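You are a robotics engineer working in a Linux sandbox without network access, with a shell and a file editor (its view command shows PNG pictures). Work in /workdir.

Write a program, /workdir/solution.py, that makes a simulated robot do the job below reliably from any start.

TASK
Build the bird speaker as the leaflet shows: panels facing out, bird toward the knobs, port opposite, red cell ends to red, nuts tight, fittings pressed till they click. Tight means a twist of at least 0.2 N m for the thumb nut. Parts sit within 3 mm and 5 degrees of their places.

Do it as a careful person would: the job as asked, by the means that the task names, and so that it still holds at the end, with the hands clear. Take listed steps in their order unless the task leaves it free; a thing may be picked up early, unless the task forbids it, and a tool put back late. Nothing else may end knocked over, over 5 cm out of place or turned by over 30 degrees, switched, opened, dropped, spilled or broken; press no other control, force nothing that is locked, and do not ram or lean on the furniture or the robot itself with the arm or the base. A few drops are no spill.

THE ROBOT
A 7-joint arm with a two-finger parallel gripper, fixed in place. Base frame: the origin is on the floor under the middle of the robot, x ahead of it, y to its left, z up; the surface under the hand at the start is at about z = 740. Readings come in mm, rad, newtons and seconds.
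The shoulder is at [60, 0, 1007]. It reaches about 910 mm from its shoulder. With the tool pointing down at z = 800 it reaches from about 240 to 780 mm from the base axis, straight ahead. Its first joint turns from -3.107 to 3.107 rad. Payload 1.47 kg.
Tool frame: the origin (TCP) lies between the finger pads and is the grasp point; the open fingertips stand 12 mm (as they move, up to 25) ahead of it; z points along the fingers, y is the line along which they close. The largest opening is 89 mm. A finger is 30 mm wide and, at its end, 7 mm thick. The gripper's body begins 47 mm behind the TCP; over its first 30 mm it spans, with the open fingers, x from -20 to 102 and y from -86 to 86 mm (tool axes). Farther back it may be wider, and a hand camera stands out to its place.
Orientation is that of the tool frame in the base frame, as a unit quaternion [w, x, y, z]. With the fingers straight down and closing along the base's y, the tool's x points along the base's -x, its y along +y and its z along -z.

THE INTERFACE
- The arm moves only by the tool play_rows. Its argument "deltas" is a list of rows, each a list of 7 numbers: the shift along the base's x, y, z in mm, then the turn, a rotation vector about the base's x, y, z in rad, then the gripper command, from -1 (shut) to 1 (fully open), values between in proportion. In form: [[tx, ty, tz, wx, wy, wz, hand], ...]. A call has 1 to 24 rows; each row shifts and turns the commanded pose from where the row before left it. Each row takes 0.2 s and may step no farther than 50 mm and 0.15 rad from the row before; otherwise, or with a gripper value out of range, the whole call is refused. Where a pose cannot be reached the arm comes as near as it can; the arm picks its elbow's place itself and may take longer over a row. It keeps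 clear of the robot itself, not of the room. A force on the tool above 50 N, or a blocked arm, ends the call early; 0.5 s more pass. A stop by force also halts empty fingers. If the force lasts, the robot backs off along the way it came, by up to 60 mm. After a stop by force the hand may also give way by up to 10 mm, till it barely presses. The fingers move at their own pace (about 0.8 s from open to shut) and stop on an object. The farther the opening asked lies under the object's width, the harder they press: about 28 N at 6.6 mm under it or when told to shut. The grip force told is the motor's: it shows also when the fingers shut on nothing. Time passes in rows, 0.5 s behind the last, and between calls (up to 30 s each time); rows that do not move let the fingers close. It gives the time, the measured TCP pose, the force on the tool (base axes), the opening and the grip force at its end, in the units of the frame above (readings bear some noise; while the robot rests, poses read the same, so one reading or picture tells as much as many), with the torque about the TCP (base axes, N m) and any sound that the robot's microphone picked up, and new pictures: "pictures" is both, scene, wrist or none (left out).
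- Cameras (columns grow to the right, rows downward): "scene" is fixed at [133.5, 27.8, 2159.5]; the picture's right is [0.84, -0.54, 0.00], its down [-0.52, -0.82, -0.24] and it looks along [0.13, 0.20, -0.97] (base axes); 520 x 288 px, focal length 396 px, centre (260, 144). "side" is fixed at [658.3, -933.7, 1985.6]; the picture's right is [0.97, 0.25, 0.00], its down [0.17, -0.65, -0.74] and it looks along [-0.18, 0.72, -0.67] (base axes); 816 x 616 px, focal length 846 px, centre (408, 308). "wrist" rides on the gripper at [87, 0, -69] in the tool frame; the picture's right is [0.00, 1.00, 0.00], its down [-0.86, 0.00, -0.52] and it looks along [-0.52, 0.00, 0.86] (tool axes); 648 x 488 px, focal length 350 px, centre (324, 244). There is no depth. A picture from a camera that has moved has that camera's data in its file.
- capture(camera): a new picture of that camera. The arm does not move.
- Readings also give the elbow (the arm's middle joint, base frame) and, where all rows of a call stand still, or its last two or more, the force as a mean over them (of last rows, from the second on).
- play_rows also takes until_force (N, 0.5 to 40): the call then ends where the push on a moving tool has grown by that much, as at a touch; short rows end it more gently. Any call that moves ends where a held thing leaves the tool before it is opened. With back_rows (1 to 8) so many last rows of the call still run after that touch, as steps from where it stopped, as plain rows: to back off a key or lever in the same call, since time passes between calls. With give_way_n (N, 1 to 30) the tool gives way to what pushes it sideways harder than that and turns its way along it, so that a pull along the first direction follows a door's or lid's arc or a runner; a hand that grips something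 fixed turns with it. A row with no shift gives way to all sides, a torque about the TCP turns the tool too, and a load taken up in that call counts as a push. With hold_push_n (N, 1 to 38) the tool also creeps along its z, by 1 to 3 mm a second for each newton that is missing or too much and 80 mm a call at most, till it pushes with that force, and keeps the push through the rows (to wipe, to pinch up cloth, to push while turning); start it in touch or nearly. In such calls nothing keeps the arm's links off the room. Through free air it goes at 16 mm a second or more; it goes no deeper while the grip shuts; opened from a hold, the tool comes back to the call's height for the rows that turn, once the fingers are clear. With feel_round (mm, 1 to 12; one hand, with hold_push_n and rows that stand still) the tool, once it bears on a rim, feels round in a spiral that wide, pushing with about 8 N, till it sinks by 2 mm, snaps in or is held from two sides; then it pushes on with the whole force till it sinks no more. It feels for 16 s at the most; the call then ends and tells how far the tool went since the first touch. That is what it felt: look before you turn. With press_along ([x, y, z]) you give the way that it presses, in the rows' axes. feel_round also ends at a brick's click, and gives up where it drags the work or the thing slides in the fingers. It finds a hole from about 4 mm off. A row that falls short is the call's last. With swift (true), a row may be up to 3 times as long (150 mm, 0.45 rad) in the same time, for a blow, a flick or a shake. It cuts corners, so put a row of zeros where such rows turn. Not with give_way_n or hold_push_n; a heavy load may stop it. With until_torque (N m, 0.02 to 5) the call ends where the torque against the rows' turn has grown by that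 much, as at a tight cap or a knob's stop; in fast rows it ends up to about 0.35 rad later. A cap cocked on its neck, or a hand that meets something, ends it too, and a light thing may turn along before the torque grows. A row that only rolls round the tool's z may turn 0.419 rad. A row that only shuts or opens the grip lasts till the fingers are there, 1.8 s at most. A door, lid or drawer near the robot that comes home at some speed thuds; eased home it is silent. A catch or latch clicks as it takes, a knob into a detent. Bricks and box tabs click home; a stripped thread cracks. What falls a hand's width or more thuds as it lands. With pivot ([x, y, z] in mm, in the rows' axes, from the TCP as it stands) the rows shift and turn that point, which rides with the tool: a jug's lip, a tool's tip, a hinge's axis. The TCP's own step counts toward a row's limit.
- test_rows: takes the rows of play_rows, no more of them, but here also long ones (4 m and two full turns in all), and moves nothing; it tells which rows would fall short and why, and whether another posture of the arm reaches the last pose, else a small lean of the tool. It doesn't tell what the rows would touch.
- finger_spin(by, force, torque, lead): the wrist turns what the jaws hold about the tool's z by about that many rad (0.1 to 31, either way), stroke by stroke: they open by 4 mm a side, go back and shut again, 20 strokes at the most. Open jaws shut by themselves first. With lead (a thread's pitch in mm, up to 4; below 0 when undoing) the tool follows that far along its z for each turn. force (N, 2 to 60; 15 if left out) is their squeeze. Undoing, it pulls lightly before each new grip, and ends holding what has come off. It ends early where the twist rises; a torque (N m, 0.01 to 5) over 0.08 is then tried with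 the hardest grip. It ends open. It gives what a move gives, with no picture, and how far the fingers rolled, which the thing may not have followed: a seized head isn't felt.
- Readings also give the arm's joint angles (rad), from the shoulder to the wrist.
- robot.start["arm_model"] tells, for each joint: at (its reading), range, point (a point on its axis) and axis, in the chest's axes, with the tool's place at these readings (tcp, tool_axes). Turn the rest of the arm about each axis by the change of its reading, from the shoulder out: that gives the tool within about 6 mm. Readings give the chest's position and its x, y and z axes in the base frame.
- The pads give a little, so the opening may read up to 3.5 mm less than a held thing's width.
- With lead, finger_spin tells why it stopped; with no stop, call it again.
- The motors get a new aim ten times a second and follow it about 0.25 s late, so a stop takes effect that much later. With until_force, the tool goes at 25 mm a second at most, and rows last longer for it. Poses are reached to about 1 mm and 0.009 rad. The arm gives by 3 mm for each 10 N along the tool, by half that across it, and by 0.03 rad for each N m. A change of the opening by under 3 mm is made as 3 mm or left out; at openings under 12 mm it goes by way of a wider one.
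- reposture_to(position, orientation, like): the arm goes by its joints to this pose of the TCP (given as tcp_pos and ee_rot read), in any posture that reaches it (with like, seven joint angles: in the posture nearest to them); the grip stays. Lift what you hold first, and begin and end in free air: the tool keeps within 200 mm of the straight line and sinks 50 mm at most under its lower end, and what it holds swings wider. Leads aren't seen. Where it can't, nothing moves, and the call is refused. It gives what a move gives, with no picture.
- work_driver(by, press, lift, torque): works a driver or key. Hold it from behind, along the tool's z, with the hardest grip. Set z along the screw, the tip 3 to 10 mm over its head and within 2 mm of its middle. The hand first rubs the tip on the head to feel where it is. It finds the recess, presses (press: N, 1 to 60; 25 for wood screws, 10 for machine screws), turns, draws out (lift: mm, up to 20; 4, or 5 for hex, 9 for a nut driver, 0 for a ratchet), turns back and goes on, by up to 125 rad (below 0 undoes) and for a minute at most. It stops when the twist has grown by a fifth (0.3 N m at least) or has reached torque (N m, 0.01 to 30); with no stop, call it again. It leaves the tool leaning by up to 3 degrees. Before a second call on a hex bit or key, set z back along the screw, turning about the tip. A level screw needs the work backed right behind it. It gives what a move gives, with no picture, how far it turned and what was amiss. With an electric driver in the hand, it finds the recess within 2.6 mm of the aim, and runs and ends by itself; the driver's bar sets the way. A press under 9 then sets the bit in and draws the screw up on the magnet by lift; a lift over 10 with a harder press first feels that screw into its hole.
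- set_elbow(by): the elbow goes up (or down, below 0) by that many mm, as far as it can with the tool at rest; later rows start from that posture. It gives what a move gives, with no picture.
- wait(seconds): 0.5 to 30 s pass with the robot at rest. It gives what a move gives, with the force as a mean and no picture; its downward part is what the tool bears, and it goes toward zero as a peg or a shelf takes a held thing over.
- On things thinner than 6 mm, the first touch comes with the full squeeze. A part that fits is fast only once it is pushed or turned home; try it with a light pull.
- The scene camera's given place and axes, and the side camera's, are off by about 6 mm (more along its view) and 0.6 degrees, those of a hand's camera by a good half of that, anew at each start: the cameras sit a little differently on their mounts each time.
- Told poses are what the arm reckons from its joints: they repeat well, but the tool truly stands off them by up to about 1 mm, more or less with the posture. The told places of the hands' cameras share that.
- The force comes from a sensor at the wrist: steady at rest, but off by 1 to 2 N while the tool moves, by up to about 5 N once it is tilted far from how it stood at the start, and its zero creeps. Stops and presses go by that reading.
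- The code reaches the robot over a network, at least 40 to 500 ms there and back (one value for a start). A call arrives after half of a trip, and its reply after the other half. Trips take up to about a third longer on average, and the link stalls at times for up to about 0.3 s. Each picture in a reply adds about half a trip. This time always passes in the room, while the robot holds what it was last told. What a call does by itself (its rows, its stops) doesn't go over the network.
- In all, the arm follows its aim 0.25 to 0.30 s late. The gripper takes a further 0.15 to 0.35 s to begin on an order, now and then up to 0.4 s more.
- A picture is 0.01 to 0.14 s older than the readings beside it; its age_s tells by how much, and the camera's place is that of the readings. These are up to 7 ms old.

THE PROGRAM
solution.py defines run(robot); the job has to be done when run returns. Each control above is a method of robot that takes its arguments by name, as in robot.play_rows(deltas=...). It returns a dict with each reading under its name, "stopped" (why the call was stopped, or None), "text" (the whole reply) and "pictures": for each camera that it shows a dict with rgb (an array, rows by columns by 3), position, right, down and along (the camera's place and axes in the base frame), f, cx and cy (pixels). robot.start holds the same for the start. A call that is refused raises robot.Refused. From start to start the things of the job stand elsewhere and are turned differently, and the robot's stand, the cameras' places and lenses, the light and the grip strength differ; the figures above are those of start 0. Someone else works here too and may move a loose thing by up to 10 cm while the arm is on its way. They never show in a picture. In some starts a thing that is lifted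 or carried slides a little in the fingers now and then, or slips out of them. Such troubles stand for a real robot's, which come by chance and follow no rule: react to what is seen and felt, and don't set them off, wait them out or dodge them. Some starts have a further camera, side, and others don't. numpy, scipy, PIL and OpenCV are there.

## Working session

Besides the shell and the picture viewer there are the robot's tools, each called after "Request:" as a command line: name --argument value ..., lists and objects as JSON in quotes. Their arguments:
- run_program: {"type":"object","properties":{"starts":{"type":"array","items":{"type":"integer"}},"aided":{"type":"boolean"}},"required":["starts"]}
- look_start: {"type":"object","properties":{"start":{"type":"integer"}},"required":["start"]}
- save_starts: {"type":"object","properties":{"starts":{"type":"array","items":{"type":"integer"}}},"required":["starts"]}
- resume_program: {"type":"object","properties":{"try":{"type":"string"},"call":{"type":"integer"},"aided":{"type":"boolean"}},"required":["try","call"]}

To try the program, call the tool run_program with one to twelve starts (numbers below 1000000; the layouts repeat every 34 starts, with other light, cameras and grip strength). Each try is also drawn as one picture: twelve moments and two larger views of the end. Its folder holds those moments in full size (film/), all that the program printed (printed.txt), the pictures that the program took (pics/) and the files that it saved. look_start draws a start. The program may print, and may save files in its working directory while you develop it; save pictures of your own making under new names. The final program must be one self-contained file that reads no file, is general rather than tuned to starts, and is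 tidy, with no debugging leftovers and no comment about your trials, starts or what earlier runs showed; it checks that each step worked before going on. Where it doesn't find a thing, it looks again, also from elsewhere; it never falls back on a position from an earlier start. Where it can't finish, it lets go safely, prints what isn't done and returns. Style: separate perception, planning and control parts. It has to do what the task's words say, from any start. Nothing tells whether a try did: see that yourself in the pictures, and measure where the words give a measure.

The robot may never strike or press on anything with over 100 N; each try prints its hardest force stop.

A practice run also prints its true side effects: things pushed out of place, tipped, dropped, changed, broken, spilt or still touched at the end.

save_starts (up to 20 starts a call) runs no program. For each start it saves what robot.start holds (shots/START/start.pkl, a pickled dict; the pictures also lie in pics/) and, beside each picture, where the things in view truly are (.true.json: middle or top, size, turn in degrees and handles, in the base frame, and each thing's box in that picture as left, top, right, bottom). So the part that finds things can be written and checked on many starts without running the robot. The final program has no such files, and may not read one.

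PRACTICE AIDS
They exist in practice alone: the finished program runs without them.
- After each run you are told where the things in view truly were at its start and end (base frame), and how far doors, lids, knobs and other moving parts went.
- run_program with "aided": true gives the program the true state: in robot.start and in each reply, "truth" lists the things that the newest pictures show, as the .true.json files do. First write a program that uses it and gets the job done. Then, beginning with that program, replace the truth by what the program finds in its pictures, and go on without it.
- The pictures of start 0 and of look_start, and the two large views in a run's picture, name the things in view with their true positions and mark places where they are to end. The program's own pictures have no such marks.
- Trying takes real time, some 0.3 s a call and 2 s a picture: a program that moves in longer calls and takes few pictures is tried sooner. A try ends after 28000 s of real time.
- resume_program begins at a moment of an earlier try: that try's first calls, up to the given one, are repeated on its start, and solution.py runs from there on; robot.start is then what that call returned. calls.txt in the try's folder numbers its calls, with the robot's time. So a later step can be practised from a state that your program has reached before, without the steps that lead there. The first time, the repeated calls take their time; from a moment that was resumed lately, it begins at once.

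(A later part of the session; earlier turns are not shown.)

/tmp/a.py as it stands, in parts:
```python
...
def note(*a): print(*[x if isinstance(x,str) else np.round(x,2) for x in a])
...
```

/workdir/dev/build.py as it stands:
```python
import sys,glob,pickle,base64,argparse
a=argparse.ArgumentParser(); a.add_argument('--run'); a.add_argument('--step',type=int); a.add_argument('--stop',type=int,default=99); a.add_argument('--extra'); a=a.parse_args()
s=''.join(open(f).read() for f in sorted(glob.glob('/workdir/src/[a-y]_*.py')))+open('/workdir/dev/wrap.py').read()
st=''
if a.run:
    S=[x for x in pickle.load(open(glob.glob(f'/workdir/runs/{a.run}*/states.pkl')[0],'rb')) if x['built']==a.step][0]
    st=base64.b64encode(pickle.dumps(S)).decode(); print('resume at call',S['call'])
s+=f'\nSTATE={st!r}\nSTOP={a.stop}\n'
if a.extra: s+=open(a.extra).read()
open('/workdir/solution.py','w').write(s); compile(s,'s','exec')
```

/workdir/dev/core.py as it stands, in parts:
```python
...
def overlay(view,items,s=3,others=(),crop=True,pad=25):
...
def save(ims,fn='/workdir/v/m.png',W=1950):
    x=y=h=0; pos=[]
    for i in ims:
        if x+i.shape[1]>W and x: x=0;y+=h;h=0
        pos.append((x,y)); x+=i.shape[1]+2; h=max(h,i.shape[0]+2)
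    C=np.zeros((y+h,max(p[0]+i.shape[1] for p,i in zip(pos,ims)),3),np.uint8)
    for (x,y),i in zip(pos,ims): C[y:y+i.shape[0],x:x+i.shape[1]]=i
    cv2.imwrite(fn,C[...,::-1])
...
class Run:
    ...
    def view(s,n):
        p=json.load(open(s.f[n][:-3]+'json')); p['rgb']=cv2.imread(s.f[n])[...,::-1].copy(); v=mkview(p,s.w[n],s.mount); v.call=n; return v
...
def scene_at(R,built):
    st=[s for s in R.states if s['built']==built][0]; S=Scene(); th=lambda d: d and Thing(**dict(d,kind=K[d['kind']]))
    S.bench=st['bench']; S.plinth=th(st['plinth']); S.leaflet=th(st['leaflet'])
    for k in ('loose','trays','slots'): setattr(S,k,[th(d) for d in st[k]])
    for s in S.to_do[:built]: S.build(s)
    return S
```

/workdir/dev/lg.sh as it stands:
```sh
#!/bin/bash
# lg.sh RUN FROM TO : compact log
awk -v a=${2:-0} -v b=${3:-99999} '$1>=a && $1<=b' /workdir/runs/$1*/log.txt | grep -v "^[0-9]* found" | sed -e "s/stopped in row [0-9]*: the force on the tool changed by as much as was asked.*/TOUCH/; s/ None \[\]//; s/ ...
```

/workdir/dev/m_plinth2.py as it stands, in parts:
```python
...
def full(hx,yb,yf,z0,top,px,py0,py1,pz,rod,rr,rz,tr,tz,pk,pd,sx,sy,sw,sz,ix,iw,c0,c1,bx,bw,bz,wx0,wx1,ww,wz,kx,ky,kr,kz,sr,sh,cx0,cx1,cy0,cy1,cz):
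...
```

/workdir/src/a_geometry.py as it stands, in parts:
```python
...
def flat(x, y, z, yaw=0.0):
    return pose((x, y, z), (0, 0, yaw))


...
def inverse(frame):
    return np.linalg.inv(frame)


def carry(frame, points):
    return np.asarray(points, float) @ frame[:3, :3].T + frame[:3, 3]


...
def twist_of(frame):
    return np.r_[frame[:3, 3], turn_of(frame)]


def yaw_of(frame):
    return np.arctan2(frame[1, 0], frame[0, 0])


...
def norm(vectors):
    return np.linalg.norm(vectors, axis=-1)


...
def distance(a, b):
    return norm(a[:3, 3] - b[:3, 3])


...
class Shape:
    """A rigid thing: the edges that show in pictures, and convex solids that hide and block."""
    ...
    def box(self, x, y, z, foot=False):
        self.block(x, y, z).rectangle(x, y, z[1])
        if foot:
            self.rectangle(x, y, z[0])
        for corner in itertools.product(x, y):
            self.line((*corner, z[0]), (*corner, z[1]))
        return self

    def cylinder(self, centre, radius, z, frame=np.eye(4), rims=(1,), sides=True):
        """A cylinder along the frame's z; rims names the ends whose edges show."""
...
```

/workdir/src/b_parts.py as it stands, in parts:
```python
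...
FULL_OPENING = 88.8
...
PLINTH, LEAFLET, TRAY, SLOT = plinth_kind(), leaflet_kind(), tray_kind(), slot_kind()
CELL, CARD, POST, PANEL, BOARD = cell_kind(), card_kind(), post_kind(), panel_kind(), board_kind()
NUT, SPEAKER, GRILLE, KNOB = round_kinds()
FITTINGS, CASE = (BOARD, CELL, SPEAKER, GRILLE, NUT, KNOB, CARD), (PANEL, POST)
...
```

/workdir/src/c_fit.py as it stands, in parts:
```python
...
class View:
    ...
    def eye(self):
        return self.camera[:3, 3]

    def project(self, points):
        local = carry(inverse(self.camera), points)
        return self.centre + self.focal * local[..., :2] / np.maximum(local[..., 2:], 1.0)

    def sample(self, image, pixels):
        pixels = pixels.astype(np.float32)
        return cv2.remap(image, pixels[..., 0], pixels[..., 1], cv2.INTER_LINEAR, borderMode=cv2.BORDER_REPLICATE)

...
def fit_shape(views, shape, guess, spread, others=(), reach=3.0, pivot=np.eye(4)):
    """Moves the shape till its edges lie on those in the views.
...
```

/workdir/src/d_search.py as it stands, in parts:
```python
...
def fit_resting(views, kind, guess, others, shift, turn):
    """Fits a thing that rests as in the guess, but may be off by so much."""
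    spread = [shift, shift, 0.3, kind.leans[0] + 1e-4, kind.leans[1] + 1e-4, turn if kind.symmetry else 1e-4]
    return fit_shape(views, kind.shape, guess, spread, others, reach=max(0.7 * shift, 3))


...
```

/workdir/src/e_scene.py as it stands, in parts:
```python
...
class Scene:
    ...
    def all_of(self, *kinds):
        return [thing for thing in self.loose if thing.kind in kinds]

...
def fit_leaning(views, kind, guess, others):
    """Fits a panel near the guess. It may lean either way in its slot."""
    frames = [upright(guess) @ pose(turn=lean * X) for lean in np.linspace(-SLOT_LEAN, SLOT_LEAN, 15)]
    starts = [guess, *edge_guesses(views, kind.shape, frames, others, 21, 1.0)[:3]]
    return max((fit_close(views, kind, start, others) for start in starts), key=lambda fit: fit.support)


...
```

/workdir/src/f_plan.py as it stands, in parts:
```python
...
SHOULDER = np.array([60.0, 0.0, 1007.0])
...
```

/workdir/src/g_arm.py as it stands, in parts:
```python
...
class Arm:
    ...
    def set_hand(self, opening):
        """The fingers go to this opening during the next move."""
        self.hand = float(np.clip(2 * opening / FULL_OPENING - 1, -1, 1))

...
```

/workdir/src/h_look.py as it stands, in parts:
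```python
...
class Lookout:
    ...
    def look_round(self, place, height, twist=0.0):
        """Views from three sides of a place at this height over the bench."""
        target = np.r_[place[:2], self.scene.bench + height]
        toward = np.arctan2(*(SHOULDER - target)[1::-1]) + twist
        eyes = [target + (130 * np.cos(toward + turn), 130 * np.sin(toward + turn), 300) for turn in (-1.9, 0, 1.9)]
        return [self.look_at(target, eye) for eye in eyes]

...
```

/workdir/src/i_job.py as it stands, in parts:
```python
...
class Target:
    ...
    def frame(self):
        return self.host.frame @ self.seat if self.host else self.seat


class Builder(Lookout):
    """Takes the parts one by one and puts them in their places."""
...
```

```bash
cd /workdir && cat > /tmp/q2.py <<'E'
exec(open('/workdir/dev/core.py').read())
R=Run('022_start0'); S=scene_at(Run('021_start0'),7); R.mount=Run('021_start0').mount
ims=[]
for n,(x,y) in ((227,(193,550)),(263,(104,631)),(299,(252,610))):
    v=R.view(n); p=min(S.all_of(PANEL),key=lambda p:norm(p.frame[:2,3]-(x,y)))
    f=p.frame
    if f[:2,1]@(f[:2,3]-v.eye[:2])<0: f=f@flat(0,0,0,np.pi)
    f=fit_leaning([v],PANEL,f,[]).frame
    xs,zs=np.meshgrid(np.arange(-50,50,.25),np.arange(96,-4,-.25))
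    im=v.sample(v.rgb,v.project(carry(f,np.dstack([xs,np.full(xs.shape,-7.5),zs])))).copy()
    for k in range(0,400,40): im[k,::4]=(0,0,255); im[::4,k]=(0,0,255)
    ims.append(im)
save(ims)
E
python3 /tmp/q2.py
```

```text
(no output)
```

View /workdir/v/m.png

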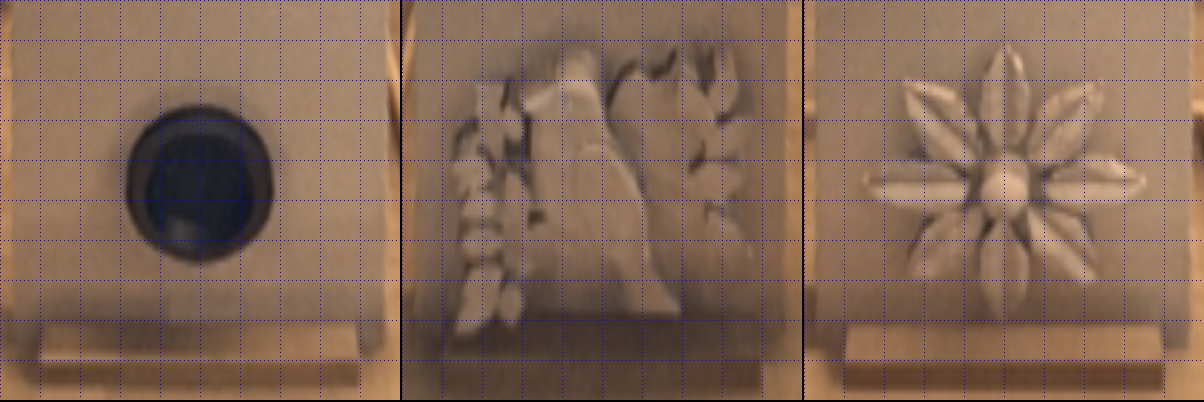

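```bash
cd /workdir && cat > dev/x2.py <<'E'

def _exp(self):
    arm, scene = self.arm, self.scene
    arm.set_hand(FULL_OPENING)
    for t in scene.trays:
        self.look_round(t.frame[:3,3], 0)
        self.look_round(t.frame[:3,3], 0, 1.0)
        note("EXP", t.frame[:3,3], yaw_of(t.frame))
Builder.run=_exp
E
python3 dev/build.py --run 021_start0 --step 19 --extra dev/x2.py
```

```text
resume at call 596
```

Request:
resume_program --try "021_start0" --call 596 --aided true

```text
start 0: the program ran to its end; ended at 2045 s after 16 calls; force stops 0; side effects: none; picture: runs/023_start0/film.png
truly, at the start (base frame, mm): speaker plinth middle [351.0, 387.0, 809.0], turned 163.0 degrees; corner post middle [12.0, 581.0, 796.0], turned -45.0 degrees; corner post middle [91.0, 584.0, 796.0], turned -154.0 degrees; corner post middle [152.0, 522.0, 796.0], turned 104.0 degrees; corner post middle [140.0, 454.0, 796.0], turned -45.0 degrees; bird panel middle [104.0, 631.0, 793.0], turned -45.0 degrees; port panel middle [193.0, 550.0, 793.0], turned -45.0 degrees; rosette panel middle [167.0, 695.0, 793.0], turned -45.0 degrees; rosette panel middle [252.0, 610.0, 793.0], turned -45.0 degrees; top board middle [599.0, 236.0, 761.0], turned -52.0 degrees; small loudspeaker middle [700.0, 169.0, 764.0], turned -52.0 degrees; brass grille middle [643.0, 122.0, 752.0], turned -52.0 degrees; amplifier card middle [484.0, 200.0, 771.0], turned -52.0 degrees; battery cell middle [548.0, 144.0, 755.0], turned -52.0 degrees; wooden knob middle [594.0, 75.0, 754.0], turned -52.0 degrees; battery cell middle [521.0, 123.0, 755.0], turned -52.0 degrees
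truly, at the end (base frame, mm): speaker plinth middle [351.0, 387.0, 809.0], turned 163.0 degrees; corner post middle [413.0, 402.0, 809.0], turned 163.0 degrees; corner post middle [381.0, 295.0, 809.0], turned 73.0 degrees; corner post middle [274.0, 327.0, 809.0], turned -17.0 degrees; corner post middle [306.0, 434.0, 809.0], turned -107.0 degrees; bird panel middle [360.0, 421.0, 811.0], turned 163.0 degrees; port panel middle [327.0, 309.0, 811.0], turned -17.0 degrees; rosette panel middle [287.0, 381.0, 811.0], turned -107.0 degrees; top board middle [344.0, 365.0, 864.0], turned 73.0 degrees; small loudspeaker middle [344.0, 365.0, 859.0], turned -9.0 degrees; brass grille middle [344.0, 365.0, 876.0], turned 52.0 degrees; amplifier card middle [354.0, 400.0, 790.0], turned 163.0 degrees; battery cell middle [335.0, 335.0, 776.0], turned 163.0 degrees; wooden knob middle [594.0, 75.0, 754.0], turned -52.0 degrees; battery cell middle [344.0, 365.0, 776.0], turned 163.0 degrees; wooden knob middle [411.0, 448.0, 775.0], turned 78.0 degrees
built 19
```

```bash
cd /workdir && cat runs/023_start0/log.txt && cat > /tmp/q3.py <<'E'
exec(open('/workdir/dev/core.py').read())
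R=Run('023_start0'); R0=Run('021_start0'); S=scene_at(R0,19); R.mount=R0.mount
print(sorted(R.f)); ks=sorted(R.f); ims=[]
for t,ns in zip(S.trays,(ks[:6],ks[6:])):
    V=[R.view(n) for n in ns]
    f=fit_resting(V,TRAY,t.frame,[],2,.02); print(f.support,f.frame[:3,3],np.degrees(yaw_of(f.frame)))
    f=f.frame
    if f[:2,1]@(f[:2,3]-SHOULDER[:2])<0: f=f@flat(0,0,0,np.pi)
    print(f[:3,3],np.degrees(yaw_of(f)))
    xs,ys=np.meshgrid(np.arange(-150,150,.5),np.arange(160,-160,-.5))
    im=np.mean([v.sample(v.rgb,v.project(carry(f,np.dstack([xs,ys,np.full(xs.shape,14)])))) for v in V[:3]],0).astype(np.uint8)
    for k in range(0,640,40): im[k,::4]=(0,0,255)
    for k in range(20,600,40): im[::4,k]=(0,0,255)
    ims.append(im)
save(ims)
E
python3 /tmp/q3.py
```

```text
604 EXP [577.39 175.73 740.28] 2.25
612 EXP [140.64 584.25 741.15] -0.78
[597, 598, 599, 601, 603, 604, 605, 606, 607, 609, 611, 612]
0.6796561896899782 [579.315 173.92  741.387] 128.54150002332293
[579.315 173.92  741.387] -51.45849997667708
0.7060990561708933 [140.342 582.543 741.585] -44.78150756211811
[140.342 582.543 741.585] -44.78150756211811
```

View /workdir/v/m.png

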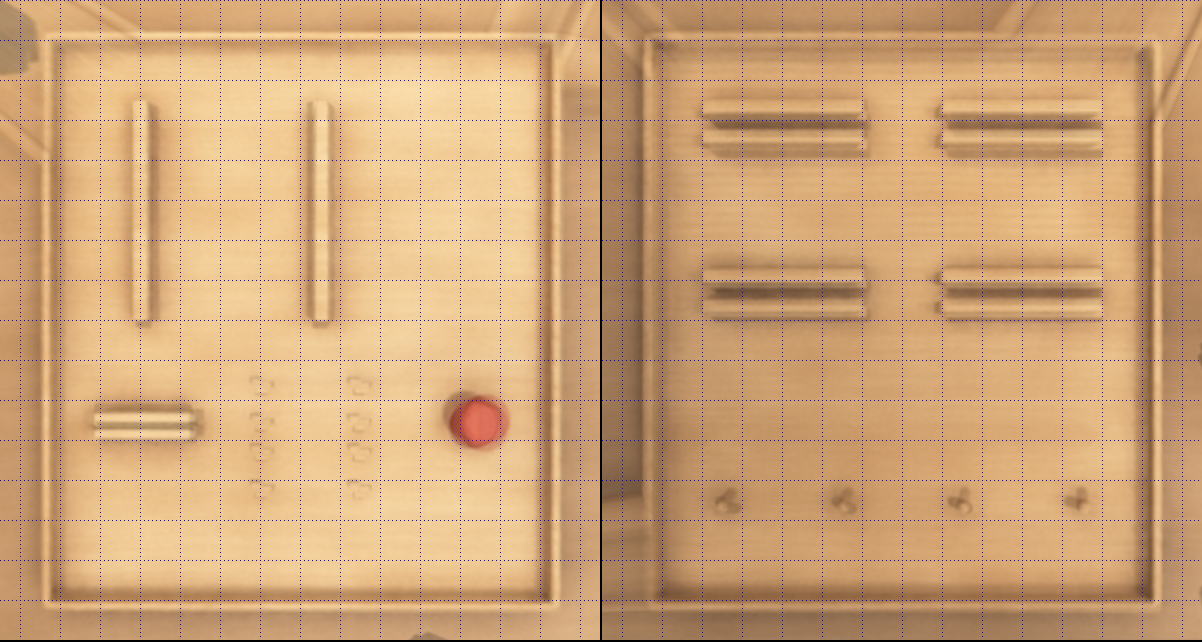

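```bash
cd /workdir && cat > /tmp/q4.py <<'E'
exec(open('/workdir/dev/core.py').read())
R=Run('023_start0'); R0=Run('021_start0'); S=scene_at(R0,19); R.mount=R0.mount
ks=sorted(R.f); F=[];VV=[]
for t,ns in zip(S.trays,(ks[:6],ks[6:])):
    V=[R.view(n) for n in ns]
    f=fit_shape(V,TRAY.shape,t.frame,[2,2,2,.005,.005,.02]).frame
    if f[:2,1]@(f[:2,3]-SHOULDER[:2])<0: f=f@flat(0,0,0,np.pi)
    F.append(f);VV.append(V); print(twist_of(f))
def slot(L,a,b,h):
    s=Shape(2)
    for k in (-1,1): s.box((-L,L),sorted((k*a,k*b)),(0,h),foot=True)
    return s
def ft(V,f,shape,x,y,z=6): 
    r=fit_shape(V,shape,f@flat(x,y,z),[2,2,.5,1e-3,1e-3,.003]); return round(r.support,3),twist_of(inverse(f)@r.frame)[:3]
for x,y in ((-60,14),(60,14),(-60,98.5),(60,98.5)): print(ft(VV[1],F[1],SLOT.shape,x,y))
for L,a,b,h in ((40,4.3,10.3,8),(40,4.6,10.6,8),(40,4.9,10.9,8),(40,4.6,10.6,9),(40,4.6,10.6,10),(40,4.6,10.6,7),(39.5,4.6,10.6,8),(40,4.6,11.6,8),(40,4.6,12.6,8)):
    print(L,a,b,h,[ft(VV[1],F[1],slot(L,a,b,h),x,y)[0] for x,y in ((-60,14),(60,14),(-60,98.5),(60,98.5))])
for r,h in ((2,10),(2,14),(2.5,6),(2.5,8),(2.5,10),(2.5,12),(2.5,14),(3,10)):
    print('peg',r,h,[ft(VV[1],F[1],Shape(1).cylinder((0,0),r,(0,h),rims=(0,1)),x,-90) for x in (-88,-29,29,88)])
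for w,h in ((4,10),(4.5,10),(5,10)):
    print('rail',w,[ft(VV[0],F[0],Shape(2).box((-w,w),(-55,55),(0,h),foot=True),x,54) for x in (-79,10)])
for L,a,b,h in ((25,1.1,7.1,8),(25,1.1,7.1,6),(25,1.1,7.1,10),(25,1.1,6.1,8),(25,1.1,7.1,12),(26,1.1,7.1,8),(25,1.4,7.4,8)):
    print('card',L,a,b,h,ft(VV[0],F[0],slot(L,a,b,h),-77,-52))
S0=scene_at(R0,0)
for t in S0.loose:
    k=int(t.kind in CASE); f=S0.trays[k].frame
    if f[:2,1]@(f[:2,3]-SHOULDER[:2])<0: f=f@flat(0,0,0,np.pi)
    print(t.kind.name,twist_of(inverse(f)@t.frame))
E
python3 /tmp/q4.py
```

```text
[579.215 173.801 741.677   0.003  -0.     -0.898]
[140.236 582.349 741.783   0.004   0.002  -0.782]
(np.float64(0.685), array([-60.163,  15.233,   4.468]))
(np.float64(0.706), array([59.877, 15.474,  5.   ]))
(np.float64(0.66), array([-60.028, 100.357,   5.028]))
(np.float64(0.682), array([ 59.904, 100.335,   4.896]))
40 4.3 10.3 8 [np.float64(0.685), np.float64(0.706), np.float64(0.66), np.float64(0.682)]
40 4.6 10.6 8 [np.float64(0.653), np.float64(0.695), np.float64(0.659), np.float64(0.673)]
40 4.9 10.9 8 [np.float64(0.588), np.float64(0.615), np.float64(0.589), np.float64(0.589)]
40 4.6 10.6 9 [np.float64(0.613), np.float64(0.659), np.float64(0.629), np.float64(0.64)]
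40 4.6 10.6 10 [np.float64(0.577), np.float64(0.617), np.float64(0.61), np.float64(0.604)]
40 4.6 10.6 7 [np.float64(0.684), np.float64(0.719), np.float64(0.684), np.float64(0.691)]
39.5 4.6 10.6 8 [np.float64(0.653), np.float64(0.69), np.float64(0.662), np.float64(0.67)]
40 4.6 11.6 8 [np.float64(0.538), np.float64(0.569), np.float64(0.555), np.float64(0.561)]
40 4.6 12.6 8 [np.float64(0.448), np.float64(0.585), np.float64(0.524), np.float64(0.538)]
peg 2 10 [(np.float64(0.525), array([-89.337, -91.942,   5.998])), (np.float64(0.516), array([-29.474, -91.955,   6.002])), (np.float64(0.557), array([ 29.807, -92.551,   5.889])), (np.float64(0.531), array([ 89.25 , -91.472,   5.918]))]
peg 2 14 [(np.float64(0.513), array([-89.113, -91.537,   5.839])), (np.float64(0.484), array([-29.488, -91.871,   5.838])), (np.float64(0.489), array([ 30.5  , -91.383,   5.794])), (np.float64(0.508), array([ 89.626, -91.211,   5.777]))]
peg 2.5 6 [(np.float64(0.613), array([-90.227, -91.464,   5.864])), (np.float64(0.63), array([-30.196, -91.628,   5.735])), (np.float64(0.643), array([ 29.707, -91.755,   5.74 ])), (np.float64(0.63), array([ 89.853, -91.982,   5.753]))]
peg 2.5 8 [(np.float64(0.585), array([-90.176, -91.516,   5.799])), (np.float64(0.575), array([-30.238, -91.655,   5.794])), (np.float64(0.622), array([ 29.719, -91.792,   5.829])), (np.float64(0.616), array([ 89.868, -91.964,   5.787]))]
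peg 2.5 10 [(np.float64(0.563), array([-90.115, -91.625,   5.948])), (np.float64(0.573), array([-30.332, -92.154,   6.039])), (np.float64(0.654), array([ 29.732, -91.893,   5.976])), (np.float64(0.631), array([ 89.932, -91.937,   5.87 ]))]
peg 2.5 12 [(np.float64(0.575), array([-90.138, -91.462,   5.978])), (np.float64(0.581), array([-30.191, -91.779,   5.861])), (np.float64(0.666), array([ 29.79 , -91.798,   5.776])), (np.float64(0.643), array([ 89.864, -91.885,   5.808]))]
peg 2.5 14 [(np.float64(0.535), array([-90.133, -91.214,   5.944])), (np.float64(0.543), array([-30.225, -91.619,   5.806])), (np.float64(0.593), array([ 29.665, -91.777,   5.75 ])), (np.float64(0.585), array([ 89.732, -91.851,   5.788]))]
peg 3 10 [(np.float64(0.574), array([-90.256, -91.7  ,   6.074])), (np.float64(0.572), array([-30.339, -91.896,   6.094])), (np.float64(0.637), array([ 29.73 , -91.585,   6.132])), (np.float64(0.619), array([ 89.894, -92.169,   5.99 ]))]
rail 4 [(np.float64(0.705), array([-80.269,  55.048,   4.742])), (np.float64(0.745), array([ 9.818, 55.041,  4.623]))]
rail 4.5 [(np.float64(0.616), array([-80.226,  54.956,   5.673])), (np.float64(0.637), array([ 9.757, 54.876,  5.891]))]
rail 5 [(np.float64(0.551), array([-80.09 ,  54.815,   6.697])), (np.float64(0.568), array([ 9.7  , 54.825,  7.172]))]
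card 25 1.1 7.1 8 (np.float64(0.747), array([-78.253, -52.333,   8.156]))
card 25 1.1 7.1 6 (np.float64(0.62), array([-77.889, -52.828,   6.899]))
card 25 1.1 7.1 10 (np.float64(0.792), array([-78.251, -52.172,   6.682]))
card 25 1.1 6.1 8 (np.float64(0.646), array([-78.181, -52.193,   7.931]))
card 25 1.1 7.1 12 (np.float64(0.8), array([-78.25 , -52.063,   5.371]))
card 26 1.1 7.1 8 (np.float64(0.715), array([-77.312, -52.344,   8.176]))
card 25 1.4 7.4 8 (np.float64(0.711), array([-78.122, -52.244,   7.559]))
top board [-33.486  56.276  16.546   0.     -0.      1.563]
cell [  5.906 -75.922  15.519   0.      0.006  -0.004]
cell [  6.041 -41.922  15.636  -0.      0.007  -0.001]
loudspeaker [82.661 92.656  6.293  0.     0.     0.895]
grille [84.123 18.699  6.264  0.     0.     0.895]
thumb nut [ -97.379 -111.2      6.473    0.       0.       0.895]
thumb nut [ -52.462 -111.314    6.447    0.       0.       0.895]
thumb nut [  -7.669 -111.515    6.407    0.       0.       0.895]
thumb nut [  37.852 -111.676    6.38     0.       0.       0.895]
knob [  89.099 -101.642    6.421    0.       0.       0.895]
knob [ 89.419 -49.471   6.429   0.      0.      0.895]
amplifier card [-77.495 -51.047   6.646   0.029   0.004  -0.005]
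panel [60.714 14.41   5.828 -0.007  0.     0.001]
panel [-59.305  16.847   5.941   0.105  -0.      0.004]
panel [-59.216 100.033   5.687  -0.      0.      0.002]
panel [60.835 99.144  5.438 -0.01   0.    -0.001]
post [-89.769 -90.797   5.729   0.007   0.006  -0.013]
post [ 90.322 -91.747   5.371   0.001   0.003   0.011]
post [-35.605 -34.316   5.692  -0.001   0.009  -1.883]
post [ 51.127 -34.512   5.429   0.009   0.001   2.627]
```

```bash
cd /workdir && cat dev/t6.py; grep -h " tray" runs/02[01]*/log.txt | awk '{printf "%s ",$3}'; echo; W=150 dev/lg.sh 021_start17 0 9999 | grep -n "held\|SETB\|=====" | tail -42 | head -36
```

```text
# held fits against the truth
exec(open('/workdir/dev/core.py').read())
KN={'cell':(CELL,'batt'),'amplifier':(CARD,'ampl'),'post':(POST,'corner'),'port':(PANEL,'port'),'bird':(PANEL,'bird'),'rosette':(PANEL,'ros'),'top':(BOARD,'top'),'loudspeaker':(SPEAKER,'small'),'grille':(GRILLE,'brass'),'knob':(KNOB,'wooden')}
PEN=float(os.environ.get('PEN',PEN)); bad=[]; tot=0; nb=0
for s in sys.argv[1:]:
    R=Run(s); T=dict(R.truth); out=[]; L=[l.split() for l in open(R.d+'/log.txt')]; tool={}
    for l in open(R.d+'/replies.txt'):
        m=re.search(r'tcp_pos: (\[[^\]]*\]) \| ee_rot: (\[[^\]]*\])',l)
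        if m: tool[int(l.split()[0])]=pose(eval(m[1]),Rotation.from_quat(np.roll(eval(m[2]),-1)).as_rotvec())
    for i,l in enumerate(L):
        if l[1]=='=====': cur=l[3]
        if len(L[i])<3 or l[1] not in('grip','held') or i<12 or 'cur' not in dir() or cur not in KN: continue
        kind,name=KN[cur]; n=int(l[0]); mid=(kind.shape.bounds[0]+kind.shape.bounds[1])/2*((1,0,1) if kind in(PANEL,CARD) else 1)
        if os.environ.get('K') and not re.search(os.environ['K'],kind.name): continue
        C=[t for t in T[n] if t[0].startswith(name)]
        if not C: continue
        t=min(C,key=lambda t:norm(tool[n][:3,3]-t[1:4]))
        if norm(tool[n][:3,3]-t[1:4])>(100 if kind is not KNOB else 25) or kind is BOARD or (s=='019_start4' and n>260): continue
        if l[1]=='grip':
            c=carry(inverse(tool[n]),t[1:4]); F=flat(*t[1:4],np.radians(t[4]))
            G=[g for g in kind.grips if abs(g.tool[2,1])<.01]
            grip=min(G,key=lambda g:norm((carry(inverse(g.tool),mid)-c)*(1,.0,1))+30*norm((inverse(g.tool)[:3,2]-tool[n][2,:3])*(1,0,1))+(5*angle_between(F@g.tool,tool[n]) if kind.symmetry else 0))
            held=inverse(grip.tool); continue
        v=R.view(n); t0=time.time(); f=fit_held(v,kind,held,grip); held=f.frame; dt=time.time()-t0
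        d=carry(held,mid)-carry(inverse(v.tool),t[1:4]); tilt=np.degrees(np.arccos(min(1,(v.tool@held)[2,2])))
        if kind is CELL: tilt=t[5]
        ok=abs(d[0])<2 and abs(d[2])<2.2 and abs(tilt-t[5])<2.5; tot+=1; nb+=not ok
        if not ok or os.environ.get('ALL'): out.append('%s%d %s %.2f %.1f,%.1f %.0f/%d'%('' if ok else '*',n,cur[:4],f.support,d[0],d[2],tilt,t[5]))
        if (str(n) in os.environ["N"].split() if os.environ.get("N") else not ok) and len(bad)<12: bad.append(overlay(v,[(kind.shape,v.tool@held)],2))
    print(s,'%.1fs'%dt,'; '.join(out))
print(nb,'of',tot)
if bad: save(bad)
0.65 0.72 0.72 0.72 0.56 0.71 0.66 0.68 0.70 0.72 0.70 0.75 0.65 0.75 0.51 0.67 0.71 0.75 0.60 0.66 0.72 0.58 0.64 0.72 0.62 0.62 0.63 0.73 
152:279 ===== 9 rosette panel t 640.90
157:290 held 0.81 [0.5 0.1 0.1 | 1 -5 -1]
159:291 held 0.81 [0.4 0.1 0.1 | -0 -6 -1]
166:303 ===== 10 rosette panel t 694.80
171:314 held 0.78 [0.6 0.1 -0.3 | -0 -2 1]
173:315 held 0.81 [0.6 0.1 -0.2 | -1 -2 1]
180:329 ===== 11 top board t 750.00
184:336 held 0.81 [0.1 -0.2 -0.0 | -4 -2 -1]
186:337 held 0.84 [0.1 -0.2 -0.1 | -4 -2 -1]
193:349 ===== 12 thumb nut t 789.20
197:356 held 0.67 [-0.1 0.1 0.1 | 0 -2 -0]
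199:357 held 0.63 [0.0 0.1 -0.0 | 0 -4 -0]
210:377 ===== 13 thumb nut t 1004.20
214:384 held 0.59 [-0.3 -0.1 0.4 | -0 -0 0]
216:385 held 0.68 [-0.2 -0.0 -0.0 | 0 -6 0]
228:414 ===== 14 thumb nut t 1261.60
232:421 held 0.64 [-0.2 0.0 0.4 | -0 -1 -0]
234:422 held 0.68 [-0.1 0.0 0.4 | -0 -3 -0]
245:446 ===== 15 thumb nut t 1480.70
249:454 held 0.56 [-0.1 0.0 -0.4 | -0 1 -0]
251:455 held 0.35 [-12.9 -0.0 -10.0 | -0 212 0]
253:455 SETBACK the thumb nut has slid too far in the fingers None
255:461 held 0.59 [0.5 -0.3 -1.3 | -0 30 -0]
256:462 held 0.54 [0.5 0.0 -1.1 | 0 30 0]
264:486 held 0.53 [-0.2 0.0 -0.3 | -0 0 -0]
266:487 held 0.40 [-12.9 -0.2 -9.4 | -0 208 0]
268:487 SETBACK the thumb nut has slid too far in the fingers None
270:493 held 0.61 [-0.5 -0.2 0.1 | -0 -2 0]
271:494 held 0.57 [-0.5 0.0 0.3 | -0 -1 0]
279:511 held 0.54 [0.4 0.0 -1.0 | 0 -3 0]
281:512 held 0.41 [-12.9 -0.2 -9.4 | -0 206 0]
283:512 SETBACK the thumb nut has slid too far in the fingers None
285:518 held 0.59 [-0.1 -0.3 -0.6 | -0 24 0]
286:519 held 0.52 [-0.0 -0.0 -0.6 | -0 22 0]
294:542 held 0.40 [-0.2 -0.0 -1.0 | -0 25 0]
296:543 held 0.39 [-13.6 -0.3 -8.7 | -0 233 0]
```

```bash
cd /workdir && python3 - <<'E'
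import glob,re,collections,numpy as np
D=collections.defaultdict(list)
for f in sorted(glob.glob('runs/02[01]*/log.txt')):
    k=None
    for l in open(f):
        w=l.split()
        if len(w)>2 and w[1]=='=====': k=w[3] if w[3] not in('port','bird','rosette') else 'panel'
        if len(w)>2 and w[1]=='held': D[k].append(float(w[2]))
for k,v in D.items(): print(k,len(v),np.percentile(v,[0,5,25,50,90]).round(2))
E
```

```text
cell 68 [0.51 0.55 0.65 0.68 0.74]
amplifier 44 [0.55 0.58 0.65 0.68 0.76]
post 120 [0.53 0.6  0.67 0.71 0.77]
panel 122 [0.58 0.69 0.79 0.82 0.89]
top 19 [0.8  0.81 0.84 0.86 0.87]
thumb 93 [0.26 0.37 0.59 0.66 0.75]
loudspeaker 12 [0.66 0.67 0.69 0.72 0.76]
grille 12 [0.72 0.73 0.75 0.76 0.81]
knob 31 [0.32 0.33 0.45 0.54 0.65]
```

```bash
cd /workdir && grep " held" runs/021_start8/log.txt | tail -14 | cut -c1-50; cat > /tmp/q5.py <<'E'
exec(open('/workdir/dev/core.py').read())
ims=[]
for r,ns,kind in (('021_start17',(454,455),NUT),('021_start8',[int(l.split()[0]) for l in open('/workdir/runs/021_start8/log.txt') if ' held 0.3' in l][-2:],KNOB)):
    R=Run(r)
    for n in ns:
        v=R.view(n); g=kind.grips[0]
        ims.append(overlay(v,[(kind.shape,v.tool@inverse(g.tool))],3,pad=60))
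save(ims)
E
python3 /tmp/q5.py
```

```text
572 held 0.66 [0.2 -0.0 0.4 | -0 0 -0]
593 held 0.76 [-0.3 -0.0 5.0 | 1 -4 0]
594 held 0.75 [-0.3 0.0 5.1 | 1 -11 0]
627 held 0.46 [-0.1 0.1 0.2 | -0 -4 0]
628 held 0.34 [-0.1 0.1 0.1 | -0 -5 0]
634 held 0.48 [-0.1 0.1 0.3 | -0 -6 0]
635 held 0.32 [-0.1 -0.0 0.1 | -0 -6 0]
641 held 0.65 [-1.5 -0.0 1.4 | -0 -7 0]
642 held 0.65 [-1.5 -0.0 1.6 | -0 -6 0]
665 held 0.45 [0.3 0.1 0.2 | -0 2 0]
666 held 0.37 [-0.2 0.0 0.4 | -0 -0 0]
673 held 0.32 [-0.2 -0.1 0.4 | -0 -1 0]
725 held 0.51 [0.3 -0.1 0.7 | 0 -1 -0]
726 held 0.42 [0.4 -0.1 0.5 | 0 -4 -0]
```

View /workdir/v/m.png

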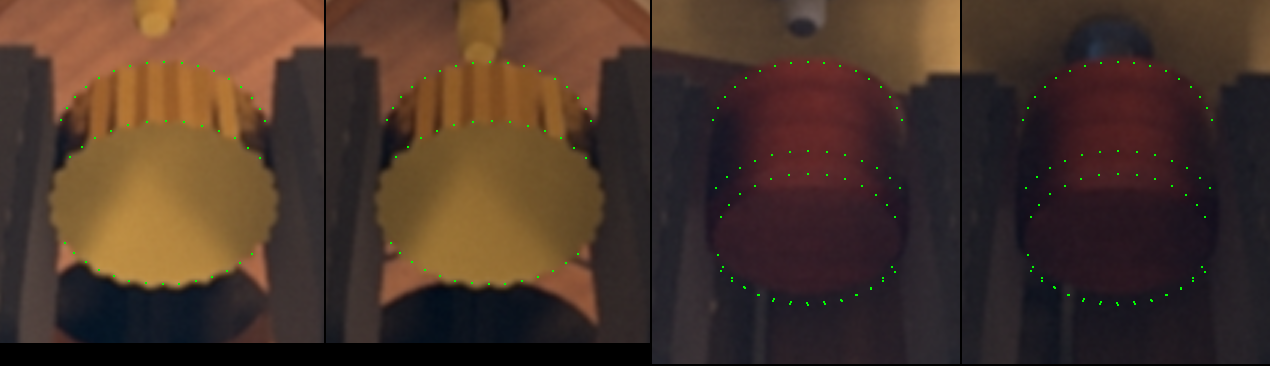

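```bash
cd /workdir && cp -r src dev/src_v2 && cat > /tmp/q6.py <<'E'
exec(open('/workdir/dev/core.py').read())
import re
data=[]
for r in (0,8,9,11,12,13,15):
    R=Run('021_start%d'%r); cur=None
    for l in open(R.d+'/log.txt'):
        w=l.split()
        if len(w)>3 and w[1]=='=====': cur=w[3]; S=scene_at(R,int(w[2]))
        if cur=='knob' and w[1]=='held': 
            v=R.view(int(w[0])); data.append(('h',v,v.tool@inverse(KNOB.grips[0].tool)))
        if cur=='knob' and w[1]=='spot':
            v=R.view(int(w[0])); data.append(('s',v,min(S.all_of(KNOB),key=lambda t:distance(t.frame,v.tool)).frame))
print(len(data))
def ev(shape):
    o={'h':[],'s':[]}
    for k,v,f in data: 
        r=fit_shape([v],shape,f,[1.5,1.5,1 if k=='h' else .3,1e-3,1e-3,1e-4]); o[k].append(r.support)
    return {k:np.percentile(x,[0,25,50]).round(2) for k,x in o.items()}
print('old',ev(KNOB.shape))
for h,r,z in ((15.3,8.5,17),(13.5,8.5,17),(13.5,9.2,17),(14.5,9.2,17),(14.5,8,17),(13.5,10,17)):
    print(h,r,z,ev(Shape(2).cylinder((0,0),12,(0,h),rims=(0,)).cylinder((0,0),r,(h,z),sides=False)))
E
python3 /tmp/q6.py
```

```text
44
old {'h': array([0.21, 0.33, 0.39]), 's': array([0.53, 0.69, 0.72])}
15.3 8.5 17 {'h': array([0.26, 0.3 , 0.34]), 's': array([0.4 , 0.45, 0.48])}
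13.5 8.5 17 {'h': array([0.26, 0.3 , 0.33]), 's': array([0.39, 0.43, 0.46])}
13.5 9.2 17 {'h': array([0.26, 0.31, 0.35]), 's': array([0.42, 0.46, 0.46])}
14.5 9.2 17 {'h': array([0.26, 0.31, 0.35]), 's': array([0.43, 0.46, 0.47])}
14.5 8 17 {'h': array([0.24, 0.3 , 0.34]), 's': array([0.4 , 0.45, 0.47])}
13.5 10 17 {'h': array([0.21, 0.34, 0.41]), 's': array([0.49, 0.54, 0.59])}
```

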